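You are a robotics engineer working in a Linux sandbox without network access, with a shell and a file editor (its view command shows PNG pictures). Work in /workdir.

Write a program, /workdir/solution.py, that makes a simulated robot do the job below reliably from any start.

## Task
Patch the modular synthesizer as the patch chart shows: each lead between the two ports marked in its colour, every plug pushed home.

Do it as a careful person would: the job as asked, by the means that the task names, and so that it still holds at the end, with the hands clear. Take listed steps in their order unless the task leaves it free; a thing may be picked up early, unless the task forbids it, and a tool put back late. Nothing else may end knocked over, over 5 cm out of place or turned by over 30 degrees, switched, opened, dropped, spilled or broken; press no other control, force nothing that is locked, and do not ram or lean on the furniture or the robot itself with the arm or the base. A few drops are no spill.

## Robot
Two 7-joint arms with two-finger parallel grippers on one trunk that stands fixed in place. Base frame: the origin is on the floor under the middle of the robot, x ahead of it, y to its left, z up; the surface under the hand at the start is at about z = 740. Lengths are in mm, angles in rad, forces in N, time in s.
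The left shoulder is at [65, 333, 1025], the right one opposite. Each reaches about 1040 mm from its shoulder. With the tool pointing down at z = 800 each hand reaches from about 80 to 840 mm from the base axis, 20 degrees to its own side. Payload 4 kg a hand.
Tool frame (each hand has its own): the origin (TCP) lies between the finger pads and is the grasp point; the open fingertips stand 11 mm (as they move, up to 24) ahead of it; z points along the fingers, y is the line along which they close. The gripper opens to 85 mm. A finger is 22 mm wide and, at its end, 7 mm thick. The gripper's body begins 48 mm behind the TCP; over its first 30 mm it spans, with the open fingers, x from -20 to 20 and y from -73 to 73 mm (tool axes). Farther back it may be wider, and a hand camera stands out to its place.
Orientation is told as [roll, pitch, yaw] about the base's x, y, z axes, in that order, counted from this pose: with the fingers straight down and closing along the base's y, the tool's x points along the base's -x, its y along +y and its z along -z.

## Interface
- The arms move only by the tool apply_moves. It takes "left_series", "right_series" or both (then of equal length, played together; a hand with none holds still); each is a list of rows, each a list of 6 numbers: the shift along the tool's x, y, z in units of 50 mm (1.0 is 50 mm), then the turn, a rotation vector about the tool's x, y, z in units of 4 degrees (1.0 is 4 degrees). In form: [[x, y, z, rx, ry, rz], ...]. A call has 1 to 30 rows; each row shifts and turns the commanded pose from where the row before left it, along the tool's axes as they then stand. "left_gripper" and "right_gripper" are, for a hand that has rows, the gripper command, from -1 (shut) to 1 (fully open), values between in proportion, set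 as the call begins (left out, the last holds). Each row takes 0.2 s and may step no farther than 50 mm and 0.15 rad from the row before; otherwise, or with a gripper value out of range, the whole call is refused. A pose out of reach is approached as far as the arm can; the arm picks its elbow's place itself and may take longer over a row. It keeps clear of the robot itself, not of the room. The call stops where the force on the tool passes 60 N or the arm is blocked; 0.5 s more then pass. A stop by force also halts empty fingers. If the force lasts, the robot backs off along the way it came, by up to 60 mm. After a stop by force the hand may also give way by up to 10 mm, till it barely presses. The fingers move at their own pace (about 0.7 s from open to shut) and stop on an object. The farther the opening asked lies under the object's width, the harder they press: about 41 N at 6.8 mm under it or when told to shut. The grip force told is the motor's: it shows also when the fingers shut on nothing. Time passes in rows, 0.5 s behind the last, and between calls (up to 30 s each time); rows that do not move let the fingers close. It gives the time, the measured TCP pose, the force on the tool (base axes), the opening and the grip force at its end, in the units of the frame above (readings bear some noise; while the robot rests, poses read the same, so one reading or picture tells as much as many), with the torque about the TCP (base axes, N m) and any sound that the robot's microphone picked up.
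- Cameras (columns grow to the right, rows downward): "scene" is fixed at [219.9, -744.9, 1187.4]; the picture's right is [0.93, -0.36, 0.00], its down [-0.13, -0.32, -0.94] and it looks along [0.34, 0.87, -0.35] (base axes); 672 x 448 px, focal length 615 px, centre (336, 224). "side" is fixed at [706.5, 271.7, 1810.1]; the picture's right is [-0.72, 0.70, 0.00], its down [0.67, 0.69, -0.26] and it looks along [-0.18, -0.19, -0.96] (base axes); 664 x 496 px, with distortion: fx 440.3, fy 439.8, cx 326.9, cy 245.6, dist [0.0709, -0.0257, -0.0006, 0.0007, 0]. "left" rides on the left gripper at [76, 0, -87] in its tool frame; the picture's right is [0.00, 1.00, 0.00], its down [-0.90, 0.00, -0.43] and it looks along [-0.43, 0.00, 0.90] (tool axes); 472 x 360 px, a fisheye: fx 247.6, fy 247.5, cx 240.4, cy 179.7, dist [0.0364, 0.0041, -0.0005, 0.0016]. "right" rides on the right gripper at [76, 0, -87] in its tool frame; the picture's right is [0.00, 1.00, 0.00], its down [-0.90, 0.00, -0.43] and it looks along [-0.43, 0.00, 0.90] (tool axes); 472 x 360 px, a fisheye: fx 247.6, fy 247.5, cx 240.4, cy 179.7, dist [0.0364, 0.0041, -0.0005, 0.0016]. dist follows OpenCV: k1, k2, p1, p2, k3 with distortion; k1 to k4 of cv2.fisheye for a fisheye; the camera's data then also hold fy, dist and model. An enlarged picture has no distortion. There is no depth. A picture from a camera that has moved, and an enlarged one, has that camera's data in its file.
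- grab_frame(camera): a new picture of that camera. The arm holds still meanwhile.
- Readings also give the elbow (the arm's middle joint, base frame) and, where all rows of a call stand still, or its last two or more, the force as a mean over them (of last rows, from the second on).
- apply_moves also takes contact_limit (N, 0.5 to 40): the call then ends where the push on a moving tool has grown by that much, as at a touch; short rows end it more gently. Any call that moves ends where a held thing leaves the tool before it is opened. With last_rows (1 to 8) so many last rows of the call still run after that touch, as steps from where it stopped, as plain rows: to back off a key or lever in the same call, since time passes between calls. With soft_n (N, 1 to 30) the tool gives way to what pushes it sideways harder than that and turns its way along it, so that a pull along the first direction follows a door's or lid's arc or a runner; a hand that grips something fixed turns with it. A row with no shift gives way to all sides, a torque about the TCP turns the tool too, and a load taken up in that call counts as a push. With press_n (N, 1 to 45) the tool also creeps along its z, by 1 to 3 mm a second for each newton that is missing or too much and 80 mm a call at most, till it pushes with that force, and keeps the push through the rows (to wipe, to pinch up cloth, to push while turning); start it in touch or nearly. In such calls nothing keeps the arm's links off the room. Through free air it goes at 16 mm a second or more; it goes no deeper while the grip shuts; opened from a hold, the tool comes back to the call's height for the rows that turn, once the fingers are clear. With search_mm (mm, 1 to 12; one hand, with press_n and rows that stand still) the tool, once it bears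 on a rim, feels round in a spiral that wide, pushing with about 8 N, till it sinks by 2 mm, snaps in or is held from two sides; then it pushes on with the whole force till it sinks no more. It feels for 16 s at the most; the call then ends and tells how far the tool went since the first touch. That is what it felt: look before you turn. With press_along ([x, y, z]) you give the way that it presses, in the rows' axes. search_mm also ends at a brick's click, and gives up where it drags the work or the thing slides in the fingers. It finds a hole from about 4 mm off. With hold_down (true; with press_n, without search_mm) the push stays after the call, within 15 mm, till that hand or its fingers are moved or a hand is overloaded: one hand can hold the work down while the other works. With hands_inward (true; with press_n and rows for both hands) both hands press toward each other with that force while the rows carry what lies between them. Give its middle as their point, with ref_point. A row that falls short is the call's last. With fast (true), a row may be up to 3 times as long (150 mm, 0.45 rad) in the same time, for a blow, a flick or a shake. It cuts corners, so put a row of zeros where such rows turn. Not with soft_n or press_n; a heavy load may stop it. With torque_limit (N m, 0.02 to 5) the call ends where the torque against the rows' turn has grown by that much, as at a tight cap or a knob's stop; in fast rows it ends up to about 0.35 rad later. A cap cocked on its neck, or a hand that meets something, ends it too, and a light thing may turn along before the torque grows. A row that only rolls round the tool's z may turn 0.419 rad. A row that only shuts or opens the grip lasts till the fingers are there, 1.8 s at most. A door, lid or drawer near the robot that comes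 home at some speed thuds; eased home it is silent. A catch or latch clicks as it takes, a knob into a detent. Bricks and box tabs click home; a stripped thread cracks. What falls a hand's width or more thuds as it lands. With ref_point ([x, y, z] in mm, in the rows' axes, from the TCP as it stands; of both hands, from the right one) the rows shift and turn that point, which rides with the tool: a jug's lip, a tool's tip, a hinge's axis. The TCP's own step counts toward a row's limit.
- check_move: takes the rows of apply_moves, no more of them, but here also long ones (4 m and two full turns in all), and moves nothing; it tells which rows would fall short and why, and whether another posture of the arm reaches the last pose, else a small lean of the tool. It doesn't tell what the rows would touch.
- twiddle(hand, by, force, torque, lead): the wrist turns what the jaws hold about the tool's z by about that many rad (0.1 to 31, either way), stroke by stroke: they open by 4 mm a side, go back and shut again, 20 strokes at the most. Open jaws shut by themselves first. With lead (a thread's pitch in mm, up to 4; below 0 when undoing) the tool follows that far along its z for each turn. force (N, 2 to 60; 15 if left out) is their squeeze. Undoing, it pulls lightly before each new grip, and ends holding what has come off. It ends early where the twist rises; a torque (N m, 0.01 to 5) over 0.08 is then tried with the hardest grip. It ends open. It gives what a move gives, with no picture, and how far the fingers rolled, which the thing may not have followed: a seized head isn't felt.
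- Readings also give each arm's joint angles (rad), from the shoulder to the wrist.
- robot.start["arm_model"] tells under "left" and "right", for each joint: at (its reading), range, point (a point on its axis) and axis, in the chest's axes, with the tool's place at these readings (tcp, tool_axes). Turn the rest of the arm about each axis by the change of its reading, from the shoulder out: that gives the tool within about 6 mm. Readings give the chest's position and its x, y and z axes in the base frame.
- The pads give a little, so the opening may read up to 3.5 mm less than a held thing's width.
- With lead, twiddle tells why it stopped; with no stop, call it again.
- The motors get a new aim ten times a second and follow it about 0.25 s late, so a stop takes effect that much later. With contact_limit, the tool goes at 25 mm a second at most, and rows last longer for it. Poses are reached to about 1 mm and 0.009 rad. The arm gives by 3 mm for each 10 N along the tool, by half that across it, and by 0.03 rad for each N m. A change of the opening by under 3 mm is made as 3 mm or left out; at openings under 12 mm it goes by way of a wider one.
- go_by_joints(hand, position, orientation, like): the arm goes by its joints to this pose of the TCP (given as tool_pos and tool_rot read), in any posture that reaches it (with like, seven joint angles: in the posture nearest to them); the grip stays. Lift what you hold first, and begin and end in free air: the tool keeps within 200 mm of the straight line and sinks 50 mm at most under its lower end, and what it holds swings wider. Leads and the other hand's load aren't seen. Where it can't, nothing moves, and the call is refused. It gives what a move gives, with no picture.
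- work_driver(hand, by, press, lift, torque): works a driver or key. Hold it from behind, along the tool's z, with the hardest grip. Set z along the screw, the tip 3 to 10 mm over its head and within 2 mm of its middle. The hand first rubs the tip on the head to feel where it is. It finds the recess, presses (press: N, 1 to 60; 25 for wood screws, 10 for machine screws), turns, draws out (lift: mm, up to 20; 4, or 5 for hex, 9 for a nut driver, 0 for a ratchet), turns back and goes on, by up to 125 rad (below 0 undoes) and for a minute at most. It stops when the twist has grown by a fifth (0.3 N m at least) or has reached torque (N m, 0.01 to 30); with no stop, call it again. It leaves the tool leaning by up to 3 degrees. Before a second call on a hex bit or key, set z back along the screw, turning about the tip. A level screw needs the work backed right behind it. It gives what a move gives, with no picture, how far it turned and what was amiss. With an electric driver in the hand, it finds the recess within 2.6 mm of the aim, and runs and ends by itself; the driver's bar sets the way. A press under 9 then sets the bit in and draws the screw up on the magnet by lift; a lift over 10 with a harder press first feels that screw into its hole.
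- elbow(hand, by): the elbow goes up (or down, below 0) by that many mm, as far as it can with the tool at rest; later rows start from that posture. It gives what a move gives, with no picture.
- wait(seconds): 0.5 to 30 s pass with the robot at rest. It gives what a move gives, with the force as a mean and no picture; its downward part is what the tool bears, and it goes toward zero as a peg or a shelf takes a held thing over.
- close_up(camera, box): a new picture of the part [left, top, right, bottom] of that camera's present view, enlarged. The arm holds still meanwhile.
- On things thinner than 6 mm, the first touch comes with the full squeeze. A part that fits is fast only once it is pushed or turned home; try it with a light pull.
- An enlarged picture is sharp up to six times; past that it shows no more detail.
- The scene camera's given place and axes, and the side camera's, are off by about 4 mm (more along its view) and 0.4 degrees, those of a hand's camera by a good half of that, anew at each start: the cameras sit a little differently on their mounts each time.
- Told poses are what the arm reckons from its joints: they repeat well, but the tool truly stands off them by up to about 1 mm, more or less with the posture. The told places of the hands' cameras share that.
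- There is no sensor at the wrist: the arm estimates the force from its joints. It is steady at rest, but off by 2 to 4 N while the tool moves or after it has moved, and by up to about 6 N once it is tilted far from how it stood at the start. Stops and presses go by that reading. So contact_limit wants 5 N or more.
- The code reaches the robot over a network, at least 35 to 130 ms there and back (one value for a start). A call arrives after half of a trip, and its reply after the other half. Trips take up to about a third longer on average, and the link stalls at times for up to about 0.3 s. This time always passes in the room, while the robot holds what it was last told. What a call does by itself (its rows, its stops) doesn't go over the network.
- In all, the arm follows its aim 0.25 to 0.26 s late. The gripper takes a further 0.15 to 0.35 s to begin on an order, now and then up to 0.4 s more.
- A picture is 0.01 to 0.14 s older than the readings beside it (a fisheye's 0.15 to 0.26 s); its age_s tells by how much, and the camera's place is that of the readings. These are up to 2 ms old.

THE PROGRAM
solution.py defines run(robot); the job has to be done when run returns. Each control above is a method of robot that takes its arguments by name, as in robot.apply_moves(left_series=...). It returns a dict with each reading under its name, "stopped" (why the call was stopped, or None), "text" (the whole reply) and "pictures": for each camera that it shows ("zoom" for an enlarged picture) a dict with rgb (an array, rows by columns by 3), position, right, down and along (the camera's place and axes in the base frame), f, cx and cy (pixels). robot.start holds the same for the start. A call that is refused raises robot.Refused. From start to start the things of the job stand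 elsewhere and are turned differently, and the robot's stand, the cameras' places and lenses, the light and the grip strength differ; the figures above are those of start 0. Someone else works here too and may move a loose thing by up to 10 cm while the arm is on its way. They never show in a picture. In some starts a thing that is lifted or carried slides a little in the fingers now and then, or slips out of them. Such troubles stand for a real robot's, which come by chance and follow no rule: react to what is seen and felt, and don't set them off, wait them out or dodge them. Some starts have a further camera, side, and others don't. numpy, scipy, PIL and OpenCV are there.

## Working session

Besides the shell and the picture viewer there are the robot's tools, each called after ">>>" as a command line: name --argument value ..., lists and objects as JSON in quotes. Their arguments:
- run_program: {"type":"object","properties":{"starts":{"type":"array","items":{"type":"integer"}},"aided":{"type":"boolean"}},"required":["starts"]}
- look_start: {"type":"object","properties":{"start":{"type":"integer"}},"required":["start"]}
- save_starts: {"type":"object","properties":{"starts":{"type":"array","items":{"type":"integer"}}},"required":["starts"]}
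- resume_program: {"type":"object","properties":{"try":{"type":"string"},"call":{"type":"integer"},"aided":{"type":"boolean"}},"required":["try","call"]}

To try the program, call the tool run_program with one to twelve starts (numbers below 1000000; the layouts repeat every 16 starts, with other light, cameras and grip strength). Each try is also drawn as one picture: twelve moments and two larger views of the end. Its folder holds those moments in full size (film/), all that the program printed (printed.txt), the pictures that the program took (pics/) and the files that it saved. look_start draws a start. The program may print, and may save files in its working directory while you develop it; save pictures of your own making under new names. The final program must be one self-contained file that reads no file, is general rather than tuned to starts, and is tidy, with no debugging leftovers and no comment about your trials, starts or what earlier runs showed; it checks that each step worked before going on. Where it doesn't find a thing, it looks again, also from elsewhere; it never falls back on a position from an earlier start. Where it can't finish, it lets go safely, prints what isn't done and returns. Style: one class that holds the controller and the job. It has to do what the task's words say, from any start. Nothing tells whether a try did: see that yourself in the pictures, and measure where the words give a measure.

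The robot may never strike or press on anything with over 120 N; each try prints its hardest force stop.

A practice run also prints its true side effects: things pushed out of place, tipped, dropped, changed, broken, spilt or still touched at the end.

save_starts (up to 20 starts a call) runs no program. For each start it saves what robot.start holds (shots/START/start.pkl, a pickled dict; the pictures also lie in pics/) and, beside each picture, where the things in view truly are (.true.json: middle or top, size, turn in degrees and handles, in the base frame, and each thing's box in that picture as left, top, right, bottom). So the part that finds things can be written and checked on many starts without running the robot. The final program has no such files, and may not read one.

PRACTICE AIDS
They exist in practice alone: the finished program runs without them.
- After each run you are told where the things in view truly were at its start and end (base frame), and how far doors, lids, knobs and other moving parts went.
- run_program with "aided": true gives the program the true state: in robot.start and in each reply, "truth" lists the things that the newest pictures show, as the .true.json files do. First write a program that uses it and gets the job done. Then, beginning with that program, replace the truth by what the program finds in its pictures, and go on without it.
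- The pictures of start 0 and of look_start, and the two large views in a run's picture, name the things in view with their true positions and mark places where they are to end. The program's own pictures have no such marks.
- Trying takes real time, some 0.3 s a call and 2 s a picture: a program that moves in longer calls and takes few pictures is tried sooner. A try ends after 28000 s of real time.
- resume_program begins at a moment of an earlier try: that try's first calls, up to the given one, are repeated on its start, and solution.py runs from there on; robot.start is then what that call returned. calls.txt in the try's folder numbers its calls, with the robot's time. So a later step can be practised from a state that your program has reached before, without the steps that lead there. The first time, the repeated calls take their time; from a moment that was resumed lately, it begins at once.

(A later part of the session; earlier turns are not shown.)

```bash
cd /workdir; sed -n 1,520p main.py
```

```text
"""Patch a modular synthesizer as its chart shows.

A plug that lies on the table can only be taken from above, across its barrel, and cannot be pushed
home in that grip. So one hand lifts a lead by one plug, the other hand takes the plug that dangles,
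tip down, and the first hand lets go and takes its own plug anew in the same way. Then each hand
finds its jack with its own camera and presses its plug home. Lengths are in mm, angles in degrees.
"""
import collections
import functools
import itertools
import math

import cv2
import numpy as np
from scipy.ndimage import map_coordinates, minimum_filter1d
from scipy.optimize import least_squares
from scipy.spatial.transform import Rotation

UP = np.array([0.0, 0.0, 1.0])
SIDE = {"left": 1, "right": -1}
OTHER = {"left": "right", "right": "left"}
TOOL_AT_ZERO = np.diag([-1.0, 1.0, -1.0])

# Hue and its tolerance for each colour of lead; black is told by its darkness.
HUES = {"red": (-2, 12), "orange": (22, 11), "yellow": (47, 13), "green": (133, 35),
        "blue": (224, 22), "purple": (276, 26)}

# The panel, in its own axes: to the right, away from the robot, up. A jack is (column, row from the far side).
JACKS = {(c, r): np.array([(c - 2.5) * 48, (1 - r) * 33, 0.0]) for c in range(6) for r in range(3)}
KNOBS = np.array([[(c - 2.5) * 48, 73.0, 18.0] for c in range(6)])
FIELD = (-144.0, 144.0, -53.5, 87.5)
CASE = (-161.0, 161.0, -59.5, 93.5)
CARD = (-170.0, 170.0, -135.0, 120.0)
TABLE_GUESS, PANEL_HEIGHT = 740.0, 49.3
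MAP_SCALE = 0.6

# A plug's place is the middle of its barrel, its axis points to the tip.
BARREL_RADIUS, CABLE_RADIUS, PIN, SEATED = 4.5, 1.8, 14.0, 12.8
SLOPE = 36.0
PLUG_IN_TOOL = np.array([-6.2, 0.0, 20.4])
PIN_IN_TOOL = PLUG_IN_TOOL + 20 * np.array([-math.cos(math.radians(SLOPE)), 0.0, math.sin(math.radians(SLOPE))])

# How far the arm gives along the tool's axes for each newton on a plug that it holds.
GIVE = np.array([0.7, 0.7, 0.3])

# The gripper as boxes in the tool frame (low corner, high corner), and the arm's reach to its wrist.
GRIPPER = np.array([[[-11, -22, -14], [11, 22, 24]], [[-20, -42, -48], [20, 42, -14]],
                    [[-22, -66, -80], [22, 66, -48]], [[-54, -50, -170], [54, 50, -80]],
                    [[54, -22, -170], [98, 22, -80]]], float)
GRIPPER_CORNERS = np.array([corner for box in GRIPPER for corner in itertools.product(*box.T)])
WRIST_BACK, WRIST_NEAR, WRIST_FAR = 310.0, 262.0, 712.0

# A wall stands on the left: how near to the panel's middle till it is measured, and the wrist's room from it.
WALL_GUESS, WRIST_ROOM = 385.0, 95.0

# Where a plug dangles while it changes hands: over the free table before the synthesizer.
HANDOVER = np.array([400.0, 0.0, 865.0])

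# A way to take a lying lead: whether it is barred, its cost, the plug (place, axis), where the fingers shut, the
# tool's pose, and how far behind the plug that is. The cable is held less firmly, so a grasp on it costs more;
# from farther behind the plug than NEAR_PLUG it only serves to drag the lead to a better place.
Grasp = collections.namedtuple("Grasp", "barred cost plug place pose behind")
NEAR_PLUG = 100.0


def unit(v):
    v = np.asarray(v, float)
    return v / np.linalg.norm(v, axis=-1, keepdims=True)


def heading(azimuth):
    return np.array([math.cos(math.radians(azimuth)), math.sin(math.radians(azimuth)), 0.0])


def turn(axis, angle):
    return Rotation.from_rotvec(unit(axis) * math.radians(angle)).as_matrix()


def pointing(azimuth, slope):
    """Tool axes for fingers that point this way and this far below level, with the camera on top."""
    s, c = math.sin(math.radians(slope)), math.cos(math.radians(slope))
    z, x = c * heading(azimuth) - s * UP, s * heading(azimuth) + c * UP
    return np.column_stack([x, np.cross(z, x), z])


def from_above(axis):
    """Tool axes to take a lying plug across its barrel, with the camera over the cable."""
    return pointing(math.degrees(math.atan2(-axis[1], -axis[0])), 90)


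def between(start, end, fraction):
    """The pose (place, axes) at this fraction of the straight way from one pose to another."""
    rotation = Rotation.from_matrix(start[1].T @ end[1]).as_rotvec()
    return start[0] + fraction * np.subtract(end[0], start[0]), start[1] @ cv2.Rodrigues(rotation * fraction)[0]


def apart(one, other):
    """The distance and the angle between two poses."""
    return np.linalg.norm(np.subtract(one[0], other[0])), math.degrees(Rotation.from_matrix(one[1].T @ other[1]).magnitude())


def around(place, reach):
    """The corners of a box that reaches this far to either side of a place."""
    return place + np.array(list(itertools.product((-1, 1), repeat=3))) * reach


def hides(plate, extent, eye, places):
    """Which places a flat plate (origin, axes) of this extent hides from an eye."""
    eye, places = ((points - plate[0]) @ np.linalg.inv(plate[1]).T for points in (eye, places))
    u, v, _ = (eye + (places - eye) * eye[2] / (eye[2] - places[:, 2:])).T
    return (eye[2] * places[:, 2] < 0) & (u > extent[0] - 4) & (u < extent[1] + 4) & (v > extent[2] - 4) & (v < extent[3] + 4)


def gripper_gap(points):
    """How far points of the tool frame lie outside the gripper; below 0 they are inside it."""
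    beyond = np.maximum(GRIPPER[:, 0] - points[..., None, :], points[..., None, :] - GRIPPER[:, 1])
    return (np.linalg.norm(np.maximum(beyond, 0), axis=-1) + np.minimum(beyond.max(-1), 0)).min(-1)


def project(picture, points):
    """The pixels (column, row) at which a picture shows points of the base frame."""
    d = np.asarray(points, float) - picture["position"]
    x, y, z = d @ picture["right"], d @ picture["down"], d @ picture["along"]
    if picture.get("model") == "fisheye":
        r = np.hypot(x, y) + 1e-9
        t = np.arctan2(r, z)
        gain = t * np.polyval([*picture["dist"][::-1], 1.0], t * t) / r
    else:
        gain = 1.0 / np.maximum(z, 1.0)
    return np.stack([picture["f"] * x * gain + picture["cx"],
                     picture.get("fy", picture["f"]) * y * gain + picture["cy"]], -1)


def sample(image, pixels):
    return map_coordinates(image, [pixels[..., 1], pixels[..., 0]], order=1, cval=0.0)


def plane_grid(origin, axes, extent, scale):
    """Points of a plane, laid out as a picture of it from above."""
    u, v = np.meshgrid(np.arange(extent[0], extent[1] + 1e-6, scale), np.arange(extent[3], extent[2] - 1e-6, -scale))
    return origin + u[..., None] * axes[:, 0] + v[..., None] * axes[:, 1]


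def rectify(picture, grid):
    pixels = project(picture, grid).astype(np.float32)
    return cv2.remap(picture["rgb"], pixels[..., 0], pixels[..., 1], cv2.INTER_LINEAR).astype(np.float32)


def balanced_hsv(rgb):
    """Hue, saturation and value, with the picture's colour cast taken out."""
    rgb = cv2.GaussianBlur(rgb.astype(np.float32), (0, 0), 0.7) + 1
    grey = rgb.mean(2, keepdims=True)
    cast = np.median((rgb / grey)[grey[..., 0] >= np.percentile(grey, 40)], axis=0)
    return cv2.split(cv2.cvtColor((rgb / cast).astype(np.float32), cv2.COLOR_RGB2HSV))


def surround(image, size):
    """The brightness that would be there without the dark marks narrower than size pixels."""
    return cv2.morphologyEx(image, cv2.MORPH_CLOSE, np.ones((int(size) | 1,) * 2, np.uint8)) + 1


def peak(scores):
    """The highest score and its place (column, row), to a fraction of a pixel."""
    _, best, _, (x, y) = cv2.minMaxLoc(scores)
    place = np.array([x, y], float)
    for k, (line, i) in enumerate(((scores[y], x), (scores[:, x], y))):
        if 0 < i < len(line) - 1:
            place[k] += 0.5 * (line[i + 1] - line[i - 1]) / (2 * line[i] - line[i - 1] - line[i + 1] + 1e-12)
    return best, place


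class Patcher:
    """The robot's controller and the job. A step that goes wrong raises RuntimeError and is tried anew."""

    def __init__(self, robot):
        self.robot = robot
        self.state = robot.start
        self.arms = robot.start["arm_model"]
        self.chest = np.array(robot.start["chest position"], float)
        self.lens = {hand: (robot.start["pictures"][hand], self.pose(hand)) for hand in SIDE}
        self.camera_shift = {hand: np.zeros(3) for hand in SIDE}
        self.hold = {hand: None for hand in SIDE}
        self.behind = {hand: 0.0 for hand in SIDE}
        self.way_out = {hand: [] for hand in SIDE}
        self.panel = self.panel_map = self.table = self.wall = self.card = self.chart = None
        self.sighted = {}
        self.missed = []
        self.seated = {}
        self.proud = {}
        self.failures = 0
        self.random = np.random.default_rng(0)

    # ------------------------------------------------------------------ arms

    def pose(self, hand):
        axes = Rotation.from_euler("xyz", self.state[hand + "_tool_rot"]).as_matrix() @ TOOL_AT_ZERO
        return np.array(self.state[hand + "_tool_pos"], float), axes

    def call(self, control, **arguments):
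        """Use a control, keep its readings, and notice a plug that has left the fingers."""
        self.state = reply = getattr(self.robot, control)(**arguments)
        if reply["stopped"] and any(self.hold.values()):
            self.state = self.robot.wait(seconds=0.8)
        for hand in SIDE:
            if self.hold[hand] and self.state[hand + "_width"] < 0.4:
                self.hold[hand] = None
                raise RuntimeError(f"the lead slipped out of the {hand} hand")
            if self.hold[hand] == "upright" and not self.on_barrel(hand):
                self.hold[hand] = "askew"
                raise RuntimeError(f"the plug slid in the {hand} hand")
        return reply

    def on_barrel(self, hand):
        return 7.5 < self.state[hand + "_width"] < 10.5

    def shoulder(self, hand):
        return self.chest + self.arms[hand]["point"][1]

    def wrist_offset(self, hand, place, axes):
        return place - WRIST_BACK * axes[:, 2] - self.shoulder(hand)

    def clear_of_shoulder(self, hand, place, axes):
        """The place, raised if the arm cannot fold far enough for it."""
        offset = self.wrist_offset(hand, place, axes)
        if np.linalg.norm(offset) >= WRIST_NEAR:
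            return place
        return place + UP * (math.sqrt(WRIST_NEAR ** 2 - offset[:2] @ offset[:2]) - offset[2])

    def within_reach(self, hand, place, axes):
        """The tool axes, leant toward the shoulder as far as needed to reach the place."""
        hinge = np.cross(place - self.shoulder(hand), UP)
        for lean in range(0, 46, 2):
            leant = turn(hinge, lean) @ axes
            if np.linalg.norm(self.wrist_offset(hand, place, leant)) <= WRIST_FAR:
                break
        return leant

    def forward(self, hand, angles):
        """The tool's place and axes and each joint's point and axis at these joint angles."""
        arm = self.arms[hand]
        axes, shift, points, directions = np.eye(3), self.chest, [], []
        for point, axis, change in zip(np.array(arm["point"]), unit(arm["axis"]), angles - np.array(arm["at"])):
            points.append(axes @ point + shift)
            directions.append(axes @ axis)
            axes = axes @ cv2.Rodrigues(axis * change)[0]
            shift = points[-1] - axes @ point
        return axes @ arm["tcp"] + shift, axes @ np.array(arm["tool_axes"]).T, np.array(points), np.array(directions)

    def posture(self, hand, place, axes, same_wrist):
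        """Joint angles for a pose, with the elbow up and a little inward, and the wrist bent upward or as it is now."""
        angles = np.array([0.3, 0.6, 0.3, 1.8, 1.5, -0.8, 0.0])
        for _ in range(100):
            tool, tool_axes, points, directions = self.forward(hand, angles)
            line = unit(points[5] - points[1]) * SIDE[hand]
            up, elbow = unit(UP - line * line[2]), points[3] - points[1]
            lean = unit(elbow) @ unit((points[5] - points[1]) * [1, 1, 0])
            swivel = max(np.interp(-axes[2, 2], [0.7, 0.95], [10, 25]), np.interp(lean, [0.1, 0.45], [28, 10]))
            error = np.r_[(place - tool) / 300, Rotation.from_matrix(axes @ tool_axes.T).as_rotvec(),
                          math.radians(swivel) - math.atan2(elbow @ np.cross(line, up), elbow @ up)]
            if abs(error).max() < 1e-3:
                break
            jacobian = np.vstack([np.cross(directions, tool - points).T / 300, directions.T,
                                  np.r_[directions[:3] @ line, np.zeros(4)]])
            step = jacobian.T @ np.linalg.solve(jacobian @ jacobian.T + 1e-3 * np.eye(7), error)
            angles += step * min(1.0, 0.4 / abs(step).max())
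        wrist = np.sign(self.state[hand + "_joint angles"][5]) if same_wrist else -1
        for middle, sign in ((1, 1), (3, 1), (5, wrist)):
            if angles[middle] * sign < 0:
                angles[middle - 1:middle + 2] += math.pi, -2 * angles[middle], math.pi
        return (angles + math.pi) % (2 * math.pi) - math.pi

    def swing(self, hand, place, axes, same_wrist=False):
        """Go to a pose by the joints, which also sets the arm's posture; by rows if there is no such way."""
        place = self.clear_of_shoulder(hand, np.asarray(place, float), axes)
        orientation = Rotation.from_matrix(axes @ TOOL_AT_ZERO).as_euler("xyz").tolist()
        for like in (self.posture(hand, place, axes, same_wrist).tolist(), list(self.state[hand + "_joint angles"])):
            try:
                reply = self.call("go_by_joints", hand=hand, position=place.tolist(), orientation=orientation, like=like)
            except self.robot.Refused:
                continue
            if reply["stopped"]:
                raise RuntimeError(f"the {hand} arm was stopped: {reply['stopped']}")
            return
        self.play(self.rows({hand: (place, axes)}, 30))
        if not self.is_at(hand, place, axes):
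            raise RuntimeError(f"the {hand} arm found no way")

    def is_at(self, hand, place, axes):
        distance, angle = apart(self.pose(hand), (self.clear_of_shoulder(hand, place, axes), axes))
        return distance < 12 and angle < 6

    def glide(self, targets):
        """Take one hand, or both by turns, along a straight way in short swings, so that no elbow strays."""
        starts = {hand: self.pose(hand) for hand in targets}
        distance, angle = np.max([apart(starts[hand], targets[hand]) for hand in targets], axis=0)
        count = math.ceil(max(distance / (75 if len(targets) == 2 else 200), angle / 45))
        leeway = np.clip(0.1 * distance + 0.4 * angle, 6, 30)
        done = 0.0
        while max(distance, angle) > 2 and done < 0.999:
            for shorter in (1, 0.7, 0.5, 0.35, 0.25):
                fraction = min(1.0, done + shorter / count)
                poses = {hand: between(starts[hand], targets[hand], fraction) for hand in targets}
                if all(self.straying(hand, *pose) < leeway for hand, pose in poses.items()):
                    break
            for hand in sorted(poses, key=lambda each: -apart(poses[each], self.pose(OTHER[each]))[0]):
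                self.swing(hand, *poses[hand], same_wrist=True)
            done = fraction

    def straying(self, hand, place, axes):
        """How far the tool would leave the straight line half way through a swing to this pose."""
        place = self.clear_of_shoulder(hand, place, axes)
        halfway = (self.posture(hand, place, axes, True) + self.state[hand + "_joint angles"]) / 2
        return np.linalg.norm(self.forward(hand, halfway)[0] - (place + self.pose(hand)[0]) / 2)

    def rows(self, targets, step):
        """Rows that ease each hand along a straight way to its target, round the shoulder if need be."""
        def count(starts, ends, spare):
            distance, angle = np.max([apart(starts[hand], ends[hand]) for hand in targets], axis=0)
            return max(1, math.ceil(spare * max(distance / step, angle / 8)))

        starts = before = {hand: self.pose(hand) for hand in targets}
        series = {hand: [] for hand in targets}
        for even in np.linspace(0, 1, count(starts, targets, 1.3) + 1)[1:]:
            eased = 0.5 * even + 0.25 * (1 - math.cos(math.pi * even))
            poses = {hand: between(starts[hand], targets[hand], eased) for hand in targets}
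            poses = {hand: (self.clear_of_shoulder(hand, *pose), pose[1]) for hand, pose in poses.items()}
            parts = np.linspace(0, 1, count(before, poses, 1) + 1)
            for hand in targets:
                way = [between(before[hand], poses[hand], part) for part in parts]
                series[hand] += [[*(a.T @ (q - p) / 50), *(Rotation.from_matrix(a.T @ b).as_rotvec(degrees=True) / 4)]
                                 for (p, a), (q, b) in zip(way, way[1:])]
            before = poses
        return series

    def play(self, series, opening=None):
        """Play rows for one or both hands, in as many calls as it takes."""
        for first in range(0, len(next(iter(series.values()))), 29):
            arguments = {hand + "_series": rows[first:first + 29] + [[0.0] * 6] for hand, rows in series.items()}
            if opening is not None:
                arguments.update({hand + "_gripper": opening / 42.5 - 1 for hand in series})
            stopped = self.call("apply_moves", **arguments)["stopped"]
            if stopped:
                raise RuntimeError(f"a move was stopped: {stopped}")

    def move_together(self, targets, step=45.0, opening=None):
        """Move one or both hands by rows; where an arm falls short, it goes the rest of the way by its joints,
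        unless it would have to swing round close to the table."""
        targets = {hand: (np.asarray(place, float), axes) for hand, (place, axes) in targets.items()}
        self.play(self.rows(targets, step), opening)
        for hand, target in targets.items():
            if not self.is_at(hand, *target):
                change = abs(self.posture(hand, *target, True) - self.state[hand + "_joint angles"]).max()
                if change > 1.5 and self.pose(hand)[0][2] < TABLE_GUESS + 105:
                    raise RuntimeError(f"the {hand} arm fell short")
                self.swing(hand, *target, same_wrist=True)

    def move(self, hand, place, axes=None, step=45.0, opening=None):
        self.move_together({hand: (place, self.pose(hand)[1] if axes is None else axes)}, step, opening)

    def grip(self, hand, opening):
        """Open or shut the fingers, and wait till they are there or press on something."""
        self.hold[hand] = None
        self.call("apply_moves", **{hand + "_series": [[0.0] * 6], hand + "_gripper": opening / 42.5 - 1})
        if abs(self.state[hand + "_width"] - opening) > 3 and self.state[hand + "_grasp_force"] < 10:
            self.call("wait", seconds=0.8)

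    def take(self, hand, hold, what, behind=0.0):
        """Shut the fingers on a plug's barrel, or on the cable this far behind it, or else open them again."""
        opening = self.state[hand + "_width"]
        self.grip(hand, 0)
        widest = 6.0 if behind <= NEAR_PLUG else 12.0
        if not (1.5 < self.state[hand + "_width"] < widest if behind else self.on_barrel(hand)):
            self.grip(hand, opening)
            raise RuntimeError(f"{what} was missed")
        self.hold[hand], self.behind[hand] = hold, behind

    def feel(self, hand, direction, distance, step=1.5):
        """Move a hand this way in short steps till it touches; tells whether it did."""
        start, axes = self.pose(hand)
        for _ in range(8):
            before = (self.pose(hand)[0] - start) @ direction
            count = min(30, round((distance - before) / step))
            if count < 1:
                return False
            self.call("apply_moves", **{hand + "_series": [[*(axes.T @ direction * step / 50), 0, 0, 0]] * count},
                      contact_limit=6)
            if (self.pose(hand)[0] - start) @ direction < before + 0.7 * step:
                return True
        return True

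    def touch_down(self, hand, ease):
        """Lower a hand till it touches, and ease it off again; gives the fingertips' height over the table."""
        axes = self.pose(hand)[1]
        lowest = self.table + abs(axes[2]) @ [11, self.state[hand + "_width"] / 2 + 7, 24]
        if not self.feel(hand, -UP, self.pose(hand)[0][2] - lowest - 10, step=4):
            self.feel(hand, -UP, 25)
        height = self.pose(hand)[0][2] - lowest
        self.move(hand, self.pose(hand)[0] + (ease if height < 2.5 else 0.3) * UP, axes)
        return height

    def back_out(self, hand):
        """Leave the synthesizer or the table by the way that the hand came."""
        while self.way_out[hand]:
            self.move(hand, *self.way_out[hand].pop(), step=25)

    def points_down(self, hand):
        return self.pose(hand)[1][2, 2] < -0.85

    def parked(self, hand):
        """The pose of a hand that is out of the way: up and to its own side."""
        y = self.wall - WRIST_ROOM - 85 if hand == "left" else -265.0
        return np.array([450.0, y, 1070.0]), pointing(-80 * SIDE[hand], 80)

    def wayside(self, hand, place):
        """A pose between a place and the parked one, so that the hand turns and tilts one after the other."""
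        middle = (place + self.parked(hand)[0]) / 2
        room = (self.wall - WRIST_ROOM - 25 - middle[1]) / 250 if hand == "left" else 1.0
        return middle, pointing(-SIDE[hand] * math.degrees(math.asin(np.clip(room, 0, 0.85))), SLOPE)

    def park(self, hand):
        self.back_out(hand)
        if self.pose(hand)[0][2] < 1015 and not self.points_down(hand):
            self.glide({hand: self.wayside(hand, self.pose(hand)[0])})
        if max(apart(self.pose(hand), self.parked(hand))) > 10:
            self.swing(hand, *self.parked(hand))

    # --------------------------------------------------------------- cameras

    def look(self, hand, pixels=None, margin=10):
        """A picture from a hand's camera, enlarged on these pixels of its view if any are given."""
        if pixels is None:
            picture = self.robot.grab_frame(camera=hand)["pictures"][hand]
        else:
            size = np.array(self.lens[hand][0]["rgb"].shape[1::-1])
            low = np.clip(pixels.min(0) - margin, size * [0.1, 0.0], size * 0.9 - 70)
            high = np.clip(pixels.max(0) + margin, low + 70, size * 0.9)
            picture = self.robot.close_up(camera=hand, box=[int(v) for v in (*low, *high)])["pictures"]["zoom"]
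        return {**picture, "position": picture["position"] + self.pose(hand)[1] @ self.camera_shift[hand]}

    def zoom(self, hand, points, margin=6):
        """A picture from a hand's camera, enlarged on these points."""
        (place, axes), (lens, (lens_place, lens_axes)) = self.pose(hand), self.lens[hand]
        return self.look(hand, project(lens, lens_place + (points - place) @ axes @ lens_axes.T), margin)

    def calibrate(self, hand):
        """Find how the camera sits on its mount, from the outline of the open fingertips."""
        place, axes = self.pose(hand)
        half = self.state[hand + "_width"] / 2
        outline, outward = [], []
        for s in (-1, 1):
            for a, b, normal in (([8.1, s * (half + 1.5), 11.6], [8.1, s * (half + 5.5), 11.6], UP),
                                 ([6.1, s * half, 11.6], [-9.3, s * half, 11.6], [0, -s, 0]),
                                 ([-11.3, s * half, 8.6], [-11.3, s * half, -12], [0, -s, 0])):
                outline.append(place + np.linspace(a, b, 8) @ axes.T)
                outward.append(axes @ normal)
        outline = np.array(outline)
        picture = self.zoom(hand, outline.reshape(-1, 3), margin=16)
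        grey = cv2.GaussianBlur(picture["rgb"].astype(np.float32).mean(2), (0, 0), 0.8)
        pixels = project(picture, outline)
        normals = unit(pixels[:, -1] - pixels[:, 0])[:, ::-1] * [-1, 1]
        normals *= np.sign(((project(picture, outline[:, 0] + outward) - pixels[:, 0]) * normals).sum(1))[:, None]
        shift = np.zeros(3)
        for reach in (26, 8):
            across = np.arange(-reach, reach, 0.25)
            probes = project(picture, outline - shift)[:, :, None] + across[:, None] * normals[:, None, None]
            steepest = np.gradient(sample(grey, probes), axis=2).argmax(2)
            edges = np.take_along_axis(probes, steepest[..., None, None], 2)[:, :, 0]
            fit = least_squares(lambda x: ((project(picture, outline - x) - edges) * normals[:, None]).sum(2).ravel(),
                                shift, loss="cauchy", f_scale=reach / 8)
            shift = fit.x
        if np.mean(abs(fit.fun) < 2) < 0.75 or np.linalg.norm(shift) > 12:
            return False
        self.camera_shift[hand] += axes.T @ shift
        return True

    # ------------------------------------------------------- panel and chart

    def on_panel(self, points, panel=None):
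        origin, axes = panel or self.panel
        return origin + np.asarray(points, float) @ axes.T

    def in_panel(self, points):
        return (np.asarray(points, float) - self.panel[0]) @ self.panel[1]

    def panel_yaw(self):
        return math.degrees(math.atan2(self.panel[1][1, 1], self.panel[1][0, 1]))

    @staticmethod
    def corners(extent):
        return np.array([[u, v, 0.0] for u in extent[:2] for v in extent[2:]])

    @staticmethod
    def panel_sketch(scale):
        """How the panel roughly looks: a light field with dark jacks, labels and knobs in a dark case."""
        u, v, _ = np.moveaxis(plane_grid(np.zeros(3), np.eye(3), CASE, scale), -1, 0)
        sketch = ((u > FIELD[0]) & (u < FIELD[1]) & (v > FIELD[2]) & (v < FIELD[3])).astype(np.float32)
        across = u % 48 - 24
        sketch[np.hypot(across, v - KNOBS[0, 1]) < 9] = 0
        sketch[(abs(across) < 13) & (abs(v - 51) < 4)] = 0.6
        for row in (-33, 0, 33):
            sketch[np.hypot(across, v - row) < 5] = 0.5
            sketch[(abs(across) < 11) & (abs(v - row + 11.5) < 3)] = 0.65
        return sketch

    def spot_panel(self, picture):
        """Where in a picture the panel roughly lies, or None."""
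        sketch, extent, scale = self.panel_sketch(2.0), (-420, 420, -300, 300), 2.0
        middle = np.array([630.0, picture["position"][1], TABLE_GUESS + PANEL_HEIGHT])
        best, panel = 0.5, None
        for yaw in np.arange(-45, 46, 2.5):
            axes = np.column_stack([heading(yaw - 90), heading(yaw), UP])
            grid = plane_grid(middle, axes, extent, scale)
            view = np.log(rectify(picture, grid).mean(2) + 30)
            score, (x, y) = peak(cv2.matchTemplate(view, sketch, cv2.TM_CCOEFF_NORMED))
            if score > best:
                best, panel = score, (grid[round(y), round(x)] - axes @ [CASE[0], CASE[3], 0], axes)
        return panel

    def fit_panel(self, picture, panel, marks, seen_at):
        """The panel's pose that shows its marks where they were seen, and how far off each one stays."""
```

```bash
cd /workdir; sed -n 520,1000p main.py
```

```text
        """The panel's pose that shows its marks where they were seen, and how far off each one stays."""
        pixels = project(picture, self.on_panel(seen_at, panel))
        pixel_size = np.linalg.norm(panel[0] - picture["position"]) / picture["f"]

        def moved(x):
            return panel[0] + x[:3], cv2.Rodrigues(x[3:] / 100)[0] @ panel[1]

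        def misfit(x):
            errors = (project(picture, self.on_panel(marks, moved(x))) - pixels) * pixel_size
            return np.r_[errors.ravel(), moved(x)[1][:2, 2] * 20]

        fit = least_squares(misfit, np.zeros(6), loss="soft_l1", f_scale=0.3)
        return moved(fit.x), np.hypot(*fit.fun[:-2].reshape(-1, 2).T)

    def fit_jacks(self, picture, panel):
        """The panel's pose from the rings of its empty jacks, or None."""
        scale, marks = 0.4, np.array(list(JACKS.values()))
        radius = np.hypot(*np.mgrid[-20:21, -20:21]) * scale
        for reach in (15, 6, 5):
            view = np.log(rectify(picture, plane_grid(*panel, CASE, scale)).mean(2) + 12)
            rings = 0
            for ring in (2, 3, 4.2, 5.4):
                band = np.exp(-(radius - ring) ** 2 / 0.72)
                kernel = band * (radius - np.average(radius, weights=band))
                rings = rings + cv2.filter2D(view, -1, kernel / abs(kernel).sum()) ** 2
            seen_at = []
            for u, v, _ in marks:
                corner = np.round(np.array([u - CASE[0], CASE[3] - v]) / scale).astype(int) - reach
                x, y = corner + peak(rings[corner[1]:, corner[0]:][:2 * reach + 1, :2 * reach + 1])[1]
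                seen_at.append([CASE[0] + x * scale, CASE[3] - y * scale, 0])
            panel, errors = self.fit_panel(picture, panel, marks, seen_at)
        return panel if np.sum(errors < 0.6) >= 15 else None

    @staticmethod
    def ink(picture, panel, margin):
        """The panel's print as seen from above, free of shadows and of coloured cables."""
        extent = np.array(CASE) + MAP_SCALE * margin * np.array([-1, 1, -1, 1])
        _, saturation, value = balanced_hsv(rectify(picture, plane_grid(*panel, extent, MAP_SCALE)))
        darkness = np.clip(1 - value / surround(value, 5 / MAP_SCALE), 0, 0.5) * (saturation < 0.42) * (value > 8)
        return cv2.GaussianBlur(darkness, (0, 0), 1.0)

    def match_panel(self, picture, panel, reach):
        """The panel's pose from its labels, as far as they show between the cables, or None."""
        labels = [jack + [0, -10, 0] for jack in JACKS.values()] + [[u, 51, 0] for u in KNOBS[:, 0]]
        wide, high = 34, 14
        for margin in (int(reach / MAP_SCALE), 7):
            view = self.ink(picture, panel, margin)
            marks, scores = [], []
            for u, v, _ in labels:
                x, y = round((u - CASE[0]) / MAP_SCALE), round((CASE[3] - v) / MAP_SCALE)
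                window = view[y - high:y + high + 1 + 2 * margin, x - wide:x + wide + 1 + 2 * margin]
                patch = self.panel_map[y - high:y + high + 1, x - wide:x + wide + 1]
                scores.append(cv2.matchTemplate(window + 0.01 * self.random.random(window.shape, np.float32),
                                                patch, cv2.TM_CCOEFF_NORMED))
                marks.append([u, v, 0.0])
            votes = sum(cv2.dilate(np.maximum(s, 0) ** 3, np.ones((5, 5))) for s in scores)
            low = np.maximum(np.round(peak(votes)[1]).astype(int) - 7, 0)
            peaks = [peak(s[low[1]:low[1] + 15, low[0]:low[0] + 15]) for s in scores]
            good = np.array([score > 0.6 for score, _ in peaks])
            if good.sum() < 5:
                return None
            shifts = np.array([[*((low + place - margin) * MAP_SCALE * [1, -1]), 0] for _, place in peaks])
            panel, errors = self.fit_panel(picture, panel, np.array(marks)[good], (marks + shifts)[good])
        return panel if np.sum(errors < 0.6) >= max(5, 0.6 * len(errors)) else None

    def chart_diagrams(self, picture):
        """Every framed drawing of the panel in a picture: its corners and a straightened view."""
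        value = picture["rgb"].astype(np.float32).max(2)
        dark = value < 0.6 * surround(cv2.GaussianBlur(value, (0, 0), 1), 21)
        outlines, family = cv2.findContours(dark.astype(np.uint8), cv2.RETR_CCOMP, cv2.CHAIN_APPROX_SIMPLE)
        holes = {}
        for outline, links in zip(outlines, family[0] if outlines else []):
            if links[3] >= 0 and cv2.contourArea(outline) > 300:
                holes.setdefault(links[3], []).append(outline)
        size = plane_grid(np.zeros(3), np.eye(3), CASE, 0.5).shape[1::-1]
        field = (self.corners(FIELD)[[1, 3, 2, 0], :2] - [CASE[0], CASE[3]]) * [2, -2]
        for parts in holes.values():
            hull = cv2.convexHull(np.vstack(parts))
            quad = cv2.approxPolyDP(hull, 0.03 * cv2.arcLength(hull, True), True)[:, 0].astype(np.float32)
            if len(quad) == 4 and cv2.contourArea(quad) > 4000:
                quad = quad[np.argsort(np.arctan2(*(quad - quad.mean(0)).T[::-1]))]
                mapping = cv2.getPerspectiveTransform(quad, field.astype(np.float32))
                yield quad, cv2.warpPerspective(picture["rgb"], mapping, size)

    @staticmethod
    def chart_marks(view):
        """The pair of jacks that a straightened diagram marks in each colour, or None if it is unclear."""
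        hue, saturation, value = balanced_hsv(view)
        grid = plane_grid(np.zeros(3), np.eye(3), CASE, 0.5)
        marks = {}
        for jack, place in JACKS.items():
            radius = np.linalg.norm(grid - place, axis=2)
            dot, paper = (radius > 2.5) & (radius < 4.2), (radius > 8) & (radius < 16)
            if np.median(saturation[dot]) > 0.35:
                tint = np.degrees(np.angle(np.exp(1j * np.radians(hue[dot])).mean()))
                colour = min(HUES, key=lambda name: abs((tint - HUES[name][0] + 180) % 360 - 180))
                marks.setdefault(colour, []).append(jack)
            elif np.median(value[dot]) < 0.45 * np.median(value[paper]):
                marks.setdefault("black", []).append(jack)
        return marks if marks and all(len(pair) == 2 for pair in marks.values()) else None

    # ----------------------------------------------------------------- plugs

    @staticmethod
    def colour_map(picture, colour, near):
        """How much each pixel looks like a lead of this colour that is about at the point near."""
        if "hsv" not in picture:
            picture["hsv"] = balanced_hsv(picture["rgb"])
        hue, saturation, value = picture["hsv"]
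        pixels_per_mm = picture["f"] / np.linalg.norm(near - picture["position"])
        if colour == "black":
            value = value / surround(value, 24 * pixels_per_mm)
            likeness = np.clip((0.82 - value) / 0.3, 0, 1) * np.clip((0.2 - saturation * value) / 0.08, 0, 1)
        else:
            off = ((hue - HUES[colour][0] + 180) % 360 - 180) / HUES[colour][1]
            tint = saturation * np.exp(-off ** 4)
            purest = cv2.dilate(cv2.blur(tint, (2, 2)), np.ones((int(10 * pixels_per_mm) | 1,) * 2))
            likeness = np.clip((tint / np.maximum(purest, 0.45) - 0.3) / 0.45, 0, 1)
        return cv2.GaussianBlur(likeness.astype(np.float32), (0, 0), 0.6 * pixels_per_mm)

    @staticmethod
    def plug_scores(views, places, axes):
        """How well plugs at these poses fit the views (picture, colour map): 1 at best."""
        probes = [(t, s * o, 0, w) for s in (-1, 1) for t in (-10, -6, -2, 2, 6, 10) for o, w in ((3.5, 1), (5.6, -1))]
        probes += [(t, s * o, rim, w) for s in (-1, 1) for t, o, rim, w in (
            (11, 2.8, 3.3, 1.5), (13.3, 3.0, 3.3, -1.5), (-16, 2.2, 0, 0.7), (-17, 4.8, 0, -0.7),
            (-22, 0.8, 0, 0.7), (-22, 3.8, 0, -0.7), (-29, 0, 0, 0.7), (33, 0, 0, -0.7))]
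        along, across, rim, weight = np.array(probes).T
        total = 0
        for picture, likeness in views:
            sight = unit(places - picture["position"])
            sideways = unit(np.cross(axes, sight))
            edge = np.cross(sideways, axes) * -np.sign((sight * axes).sum(1))[:, None]
            points = (places[:, None] + along[:, None] * axes[:, None] + across[:, None] * sideways[:, None]
                      + rim[:, None] * edge[:, None])
            total = total + sample(likeness, project(picture, points)) @ weight
        return total / len(views) / weight[weight > 0].sum()

    def refine_plug(self, views, place, axis, free):
        """The best-fitting plug pose near this one; free masks the base axes along which it may change."""
        for spread in (2.0, 1.3, 0.9, 0.6, 0.4, 0.25, 0.15, 0.1):
            places = place + spread * self.random.normal(size=(250, 3)) * free
            axes = unit(axis + spread * 0.06 * self.random.normal(size=(250, 3)) * free)
            best = np.argsort(-self.plug_scores(views, places, axes))[:8]
            place, axis = places[best].mean(0), unit(axes[best].mean(0))
        return self.plug_scores(views, place[None], axis[None])[0], place, axis

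    def best_plugs(self, views, places, axes, free, count):
        """Up to count distinct plugs, from every pairing of these places and axes, the best first."""
        places = places[np.all([sample(m, project(p, places)) > 0.55 for p, m in views], axis=0)]
        places = places[self.random.permutation(len(places))[:6000]]
        if not len(places):
            return []
        scores = np.array([self.plug_scores(views, places, np.tile(axis, (len(places), 1))) for axis in axes])
        found = []
        for _ in range(count + 3):
            k, i = np.unravel_index(scores.argmax(), scores.shape)
            if scores[k, i] < 0.25:
                break
            found.append(self.refine_plug(views, places[i], axes[k], free))
            scores[:, np.linalg.norm(places - places[i], axis=1) < 12] = 0
        plugs = []
        for plug in sorted(found, key=lambda f: -f[0]):
            if all(np.linalg.norm(plug[1] - other[1]) > 14 for other in plugs):
                plugs.append(plug)
        return plugs[:count]

    @staticmethod
    def trace_cable(picture, likeness, place, axis, steps):
        """The way of the cable over the table from a lying plug, in steps of 5 mm, and how clearly each step shows."""
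        ways, bearings, scores = (place - 25 * axis)[None, None], np.arctan2([-axis[1]], [-axis[0]]), np.zeros((1, 0))
        for _ in range(steps):
            bearings = (bearings[:, None] + np.radians([-20, -8, 0, 8, 20])).ravel()
            ahead = np.column_stack([np.cos(bearings), np.sin(bearings), 0 * bearings])
            ways, scores = np.repeat(ways, 5, axis=0), np.repeat(scores, 5, axis=0)
            ends = ways[:, -1] + 5 * ahead
            on, *beside = (sample(likeness, project(picture, ends + s * np.cross(ahead, UP))) for s in (0, -5, 5))
            ways, scores = np.hstack([ways, ends[:, None]]), np.column_stack([scores, on - np.maximum(*beside)])
            keep = np.argsort(-scores.sum(1))[:80]
            ways, bearings, scores = ways[keep], bearings[keep], scores[keep]
        return ways[0, 1:], scores[0]

    def lying_plugs(self, picture, colour, middle, reach, least):
        """The plugs of this colour that lie within reach of the point middle and fit this well, the clearest first."""
        middle = np.r_[middle[:2], self.table + BARREL_RADIUS]
        places = plane_grid(middle, np.eye(3), (-reach, reach, -reach, reach), 2.0).reshape(-1, 3)
        eye = picture["position"]
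        in_view = ((places - eye) @ (picture["down"] - 0.15 * picture["along"]) < 0) & (places[:, 1] < self.wall)
        printed = CARD if colour == "black" else CASE
        in_view &= ~hides(self.panel, CASE, eye, places) & ~hides(self.card, printed, eye, places)
        view = picture, self.colour_map(picture, colour, middle)
        plugs = self.best_plugs([view], places[in_view], [heading(a) for a in range(0, 360, 10)], np.array([1, 1, 0]), 4)
        enlarged = picture.get("model") != "fisheye"
        # Its own shadow makes a black plug look wider: it may fit less well, but its cable has to show better.
        least, least_cable = (least - 0.1, 0.5) if enlarged and colour == "black" else (least, 0.3)

        def is_plug(score, place, axis):
            barrel = [place + t * axis + s * np.cross(axis, UP) for t in (-8, -4, 0, 4, 8) for s in (-3, 3)]
            if score < least or enlarged and sample(view[1], project(picture, barrel)).mean() < 0.87:
                return False
            return self.trace_cable(*view, place, axis, 7 if enlarged else 20)[1].mean() > least_cable

        return [plug for plug in plugs if is_plug(*plug)][:2]

    # ---------------------------------------------------------------- survey

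    def unfold(self):
        """Bring both arms into their working posture and find how their cameras sit."""
        down = pointing(180, 90)
        self.move_together({"left": ([450, 300, 1080], down), "right": ([450, -150, 1080], down)})
        for hand in ("right", "left"):
            for x, y in ((380, 150), (350, 110), (410, 200)):
                self.swing(hand, [x, SIDE[hand] * y, 980], pointing(-80 * SIDE[hand], 45))
                if self.calibrate(hand):
                    break

    def find_panel(self):
        """Measure the panel and keep a map of its print."""
        self.swing("right", [400, -260, 1050], pointing(80, 80))
        for x, y in ((480, 210), (480, 40), (540, 270), (420, 130)):
            self.glide({"left": ([x, y, 1000], pointing(-35, 50))})
            rough = self.spot_panel(self.look("left"))
            if rough:
                self.glide({"left": (rough[0] + [-105, 65, 195], pointing(-30, 56))})
                rough = self.spot_panel(self.look("left"))
            if rough:
                picture = self.zoom("left", self.on_panel(self.corners(CASE), rough))
                self.panel = self.fit_jacks(picture, rough)
                if self.panel:
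                    self.panel_map = self.ink(picture, self.panel, 0)
                    self.table, self.wall = self.panel[0][2] - PANEL_HEIGHT, self.panel[0][1] + WALL_GUESS
                    return
        raise RuntimeError("the synthesizer was not found")

    def find_card(self, views):
        """Measure the card that the chart is on, from the corners of its diagram in these views (picture, corners)."""
        def card(x):
            return x[:3], x[5] * np.column_stack([heading(x[3] - 90), pointing(x[3], -x[4])[:, [2, 0]]])

        def misfit(x):
            diagram = self.on_panel(self.corners(FIELD)[[1, 3, 2, 0]], card(x))
            errors = [project(picture, diagram) - quad for picture, quad in views]
            return np.r_[np.ravel(errors), (self.on_panel(self.corners(CARD)[0], card(x))[2] - self.table) / 3]

        self.card = card(least_squares(misfit, [*(self.panel[0] + [250, 0, 100]), 0, 60, 1.2]).x)

    def read_chart(self):
        """The pair of jacks for each colour, as two looks at the chart agree on it."""
        readings = []
        for x, y, azimuth in ((-40, 130, -28), (-20, 100, -24), (-60, 120, -35), (-30, 40, -15), (-30, -20, -5)):
            self.glide({"left": (self.panel[0] + [x, y, 220], pointing(azimuth, 28))})
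            for rough, _ in self.chart_diagrams(self.look("left")):
                picture = self.look("left", rough)
                for quad, view in self.chart_diagrams(picture):
                    marks = self.chart_marks(view)
                    readings.append((marks, (picture, quad)))
                    views = [view for other, view in readings if other == marks]
                    if marks and len(views) > 1:
                        self.find_card(views)
                        return marks
        raise RuntimeError("the chart could not be read")

    def find_wall(self, picture):
        """Measure where the wall stands, from the dark line at its foot."""
        middle = np.array([picture["position"][0], self.panel[0][1], self.table])
        grid = plane_grid(middle, np.eye(3), (-300, 300, 320, 480), 1.0)
        view = np.log(rectify(picture, grid).mean(2) + 5)
        darkness = np.percentile(surround(view, 15) - 1 - view, 30, axis=1)
        if darkness.max() > 0.05:
            self.wall = grid[darkness.argmax(), 0, 1]

    def look_for(self, colours):
        """Look down on the table from one place after another till these leads are sighted, by both their plugs
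        if one has not been enough."""
        def wanted():
            return [colour for colour in colours if len(self.sighted.get(colour, [])) < (2 if self.failures > 1 else 1)]

        x, y, _ = self.panel[0]
        left = self.wall - WRIST_ROOM - 35
        lookouts = [("left", x - 20, left, -90), ("right", x - 20, y - 265, 90), ("left", 400, 130, -90),
                    ("right", 400, -120, 90), ("left", x + 80, left - 15, 90), ("right", x + 60, y - 280, -90),
                    ("left", 420, left - 15, 90), ("right", 400, 0, -90)]
        for hand in SIDE:
            self.park(hand)
        for number, (hand, x, y, azimuth) in enumerate(lookouts):
            self.park(OTHER[hand])
            place = np.array([x, y, 1020.0])
            self.swing(hand, place, self.within_reach(hand, place, pointing(azimuth, 90)))
            picture = self.look(hand)
            if number == 0:
                self.find_wall(picture)
            for colour in wanted():
                for _, place, _ in self.lying_plugs(picture, colour, self.pose(hand)[0], 290, 0.45):
                    if all(np.linalg.norm(place - known) > 20 for known, _ in self.sighted.get(colour, [])):
                        close_up = self.zoom(hand, around(place, [80, 80, 0]))
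                        for _, *plug in self.lying_plugs(close_up, colour, place, 60, 0.62 - 0.02 * self.failures):
                            self.sighted.setdefault(colour, []).append(plug)
            if not wanted():
                return

    # -------------------------------------------------------------- planning

    def at_jack(self, jack, azimuth, back=0.0, up=0.0):
        """The tool's pose with its plug home in a jack, or this far behind and above that."""
        bearing = self.panel_yaw() + azimuth
        axes = pointing(bearing, SLOPE)
        return self.on_panel(JACKS[jack]) + (SEATED + up) * UP - back * heading(bearing) - axes @ PLUG_IN_TOOL, axes

    @staticmethod
    @functools.lru_cache(maxsize=None)
    def crowding(jack, azimuth, other):
        """How much a hand that comes to a jack from this side meets the plug in another one, or the knobs."""
        axes, heights = pointing(90 + azimuth, SLOPE), np.arange(10.0, 130.0, 10.0)
        points, weights = (KNOBS, 1.0) if other is None else (JACKS[other] + heights[:, None] * UP, (30 / (heights + 10)) ** 2)
        way = [JACKS[jack] + (SEATED + up) * UP - back * heading(90 + azimuth) for back, up in ((0, 0), (0, 22), (30, 40), (70, 75))]
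        gaps = np.min([gripper_gap((points - plug) @ axes + PLUG_IN_TOOL) for plug in way], axis=0)
        return float(np.sum(weights * np.maximum(0, 14 - gaps) ** 2))

    def approaches(self, hand, jack, leading):
        """The sides from which a hand may come to a jack, each with how awkward it is for the arm."""
        costs = {}
        for inward in range(-15, 41, 5) if leading else range(-40, 101, 5):
            azimuth = -SIDE[hand] * inward
            wrist = self.wrist_offset(hand, *self.at_jack(jack, azimuth))
            costs[azimuth] = (0.02 * (inward - 10) ** 2 + 3 * max(0, WRIST_NEAR + 10 - np.linalg.norm(wrist)) ** 2
                              + max(0, np.linalg.norm(wrist) - WRIST_FAR) ** 2
                              + max(0, (wrist + self.shoulder(hand))[1] + WRIST_ROOM - self.wall) ** 2)
        return costs

    def best_approach(self, costs, jack, taken):
        """The least cost of coming to a jack past the plugs in the taken ones, and the side for it."""
        return min((cost + sum(self.crowding(jack, azimuth, other) for other in [None, *taken]), azimuth)
                   for azimuth, cost in costs.items())

    def plan_order(self, chart):
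        """The order of the leads in which the seated plugs are least in the way of the later ones."""
        sides = {jack: self.approaches(hand, jack, hand == "left")
                 for pair in chart.values() for hand, jack in zip(SIDE, pair)}

        @functools.lru_cache(maxsize=None)
        def rest(done):
            taken, plans = [jack for colour in done for jack in chart[colour]], []
            for colour in sorted(set(chart) - done):
                first, second = chart[colour]
                cost, order = rest(done | {colour})
                plans.append((cost + self.best_approach(sides[first], first, taken)[0]
                              + self.best_approach(sides[second], second, taken + [first])[0], [colour] + order))
            return min(plans, default=(0.0, []))

        return rest(frozenset())[1]

    # ---------------------------------------------------------- taking a lead

    def nearer_hand(self, place):
        return "left" if place[1] > min(self.panel[0][1], 100) else "right"

    def shunned(self, place):
        """How much a place on the table is to be avoided: under the patched leads, where a grasp failed, or far off."""
        u, v, _ = self.in_panel(place)
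        under_leads = bool(self.seated) and abs(u) < CASE[1] + 15 and v > 0
        return 6 * under_leads + 6 * sum(np.linalg.norm(place - missed) < 12 for missed in self.missed) + place[0] / 1000

    def grasp_pose(self, hand, place, axis, radius=BARREL_RADIUS):
        """The handiest lean of the tool over a lying plug or cable: how awkward it is, and the tool's pose."""
        plugs = [JACKS[jack] + height * UP for jack in self.seated for height in (20, 40, 60)]
        solid = np.vstack([*plane_grid(*self.panel, CASE, 6.0), *plane_grid(*self.card, CARD, 6.0),
                           self.on_panel([*KNOBS, *plugs])])
        solid = solid[np.linalg.norm((solid - place)[:, :2], axis=1) < 220]
        leans = []
        for pitch, roll in itertools.product(range(-24, 25, 8), range(-20, 21, 2)):
            axes = turn(np.cross(axis, UP), pitch) @ turn(axis, roll) @ from_above(axis)
            tool = place - (26 - radius) * axes[:, 2]
            raised_finger = (2 + 12 / radius) * abs(math.sin(math.radians(roll)))
            reach = np.linalg.norm(self.wrist_offset(hand, tool, axes))
            stretch = max(0, reach - WRIST_FAR, WRIST_NEAR - reach)
            leans.append((25 * (1 + axes[2, 2]) + 15 * max(0, raised_finger - 0.5) ** 2 + stretch ** 2 / 8, tool, axes))
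        best = math.inf, None
        for cost, tool, axes in sorted(leans, key=lambda lean: lean[0]):
            if cost < best[0]:
                leftmost = max((GRIPPER_CORNERS @ axes[1]).max(), 0.7 * WRIST_ROOM - WRIST_BACK * axes[1, 2])
                gap = min(gripper_gap((solid - tool) @ axes).min(initial=99), self.wall - tool[1] - leftmost)
                best = min(best, (cost + max(0, 14 - gap) ** 2 / 8, (tool, axes)), key=lambda option: option[0])
        return best

    def choose_grasp(self, hand, colour, middle, close):
        """Look at a lying lead, from high up or close by, and choose how to take it: by a plug if that is handy,
        else by the cable, as near to a plug as may be."""
        reach = 20 if close else 100
        picture = self.zoom(hand, around(middle, [reach + 45, reach + 45, 0]))
        plugs = self.lying_plugs(picture, colour, middle, reach, 0.52 if close else 0.45)
        if not plugs:
            raise RuntimeError(f"the {colour} lead is no longer where it was")
        likeness = {each: self.colour_map(picture, each, middle) for each in [*HUES, "black"]}
        others = np.max([image for each, image in likeness.items() if each != colour], axis=0)
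        along, beside = np.meshgrid(np.arange(-13, 14, 2.0), np.r_[-19:-4:2.0, 5:20:2.0])

        def rated(plug, place, axis, behind=0.0, extra=0.0):
            awkward, pose = self.grasp_pose(hand, place, axis, CABLE_RADIUS if behind else BARREL_RADIUS)
            pixels = project(picture, place + along[..., None] * axis + beside[..., None] * np.cross(axis, UP))
            clutter = np.maximum(sample(others, pixels), sample(likeness[colour], pixels) * (abs(beside) > 6)).mean()
            cost = awkward + self.shunned(place) + min(25, 400 * clutter ** 2) + 20 * max(0, 0.6 - plug[0])
            return Grasp(awkward > 20 + 6 * self.failures, cost + extra, plug[1:], place, pose, behind)

        grasps = [rated(plug, *plug[1:]) for plug in plugs]
        for plug in [] if close else plugs:
            way, scores = self.trace_cable(picture, likeness[colour], *plug[1:], 40)
            for k in (3, 5, 7, 10, *range(14, 37, 2)):
                behind = 30.0 + 5 * k
                extra = np.interp(behind, [55, NEAR_PLUG + 10], [12, 35])
                in_sight = scores[k - 2:k + 3].min() > 0.45 and scores[:k].mean() > 0.35
                if in_sight and all(grasp.barred or grasp.cost > extra for grasp in grasps):
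                    place = way[k - 1:k + 2].mean(0) + (CABLE_RADIUS - BARREL_RADIUS) * UP
                    grasps += [rated(plug, place, sign * unit(way[k - 3] - way[k + 3]), behind, extra)
                               for sign in ((1,) if behind <= NEAR_PLUG else (1, -1))]
        return min(grasps, key=lambda grasp: grasp[:2])

    def overhead(self, hand, place, axes):
        """A pose high over a place on the table, turned as these axes are."""
        high = np.array([min(place[0], 860.0), min(place[1], self.wall - WRIST_ROOM - 30), 1030.0])
        return high, self.within_reach(hand, high, from_above(-axes[:, 0]))

    def fly_to_lead(self, colour):
        """Bring the nearer hand high over the handier plug of a lying lead; gives the hand and that plug's place."""
        if colour not in self.sighted:
            self.look_for([colour])
        if colour not in self.sighted:
            raise RuntimeError(f"the {colour} lead was not found on the table")
        place, axis = min(self.sighted.pop(colour), key=lambda plug: self.shunned(plug[0])
                          + min(10, self.grasp_pose(self.nearer_hand(plug[0]), *plug)[0]))
        hand = self.nearer_hand(place)
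        self.park(OTHER[hand])
        if not self.points_down(hand):
            self.park(hand)
        self.swing(hand, *self.overhead(hand, place, from_above(axis)))
        return hand, place

    def take_from_wall(self, hand, colour, place, axis):
        """Draw the cable behind a plug away from the wall, with shut fingers that go down where it leaves them room,
        and take it before it springs back."""
        high = np.array([np.clip(place[0] - 80 * axis[0], 400, 750), self.wall - WRIST_ROOM - 35, 1020.0])
        self.swing(hand, high, self.within_reach(hand, high, pointing(-90, 90)))
        picture = self.zoom(hand, around(place - 80 * axis, [110, 70, 0]))
        way, scores = self.trace_cable(picture, self.colour_map(picture, colour, place), place, axis, 30)
        room = minimum_filter1d(np.clip(self.wall - way[:, 1], 0, 20) * (scores > 0.1), 5)
        x = np.clip(way[:, 0], 400, 840)
        k = np.argmax(room - abs(x - way[:, 0]) - abs(np.arange(len(way)) - 5) / 3)
        start, inward, ahead = np.array([x[k], self.wall - 40, self.table + 50]), heading(-90), np.sign(place[0] - way[-1, 0])
        upright = self.within_reach(hand, start + 60 * inward, from_above([ahead, 0, 0]))
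        axes = turn([1, 0, 0], 35) @ upright
        self.way_out[hand] = [self.overhead(hand, start, upright)]
        self.swing(hand, *self.way_out[hand][0])
        self.move(hand, start + 30 * inward + 60 * UP, axes, opening=0)
        self.way_out[hand].append((start + 80 * inward + 40 * UP, upright))
        for aside in (0, 20, -20):
            self.move(hand, start + [ahead * aside, 0, 0], axes, step=15)
            self.feel(hand, -inward, 35)
            self.move(hand, self.pose(hand)[0] + 2 * inward, axes)
            if self.touch_down(hand, 1.5) < 2.5:
                break
        self.move(hand, self.pose(hand)[0] + 45 * inward, axes, step=6)
        self.move(hand, self.pose(hand)[0] + 20 * inward, upright, step=6)
        self.move(hand, self.pose(hand)[0] - 1.5 * UP, upright, opening=42)
        self.grip(hand, 42)
        hop = np.array([14 * UP, 28 * inward, -14 * UP])
        self.play({hand: np.pad(hop @ upright / 50, ((0, 0), (0, 3))).tolist()})
        self.take(hand, "across", f"the {colour} lead by the wall", 30.0 + 5 * k)

    def take_lying(self, hand, colour, grasp):
        """Go down on a lying lead and take it."""
        tool, axes = grasp.pose
        self.way_out[hand] = [self.overhead(hand, tool, axes)]
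        if apart(self.pose(hand), self.way_out[hand][0])[1] > 10:
            self.swing(hand, *self.way_out[hand][0])
        hover = tool - 100 * axes[:, 2]
        hover[1] = min(hover[1], tool[1])
        self.move(hand, hover, self.within_reach(hand, hover, axes), opening=18)
        if not grasp.behind:
            grasp = self.choose_grasp(hand, colour, grasp.place, close=True)
            if max(apart((tool, axes), grasp.pose)) > 40:
                raise RuntimeError(f"the {colour} lead does not lie still")
            tool, axes = grasp.pose
```

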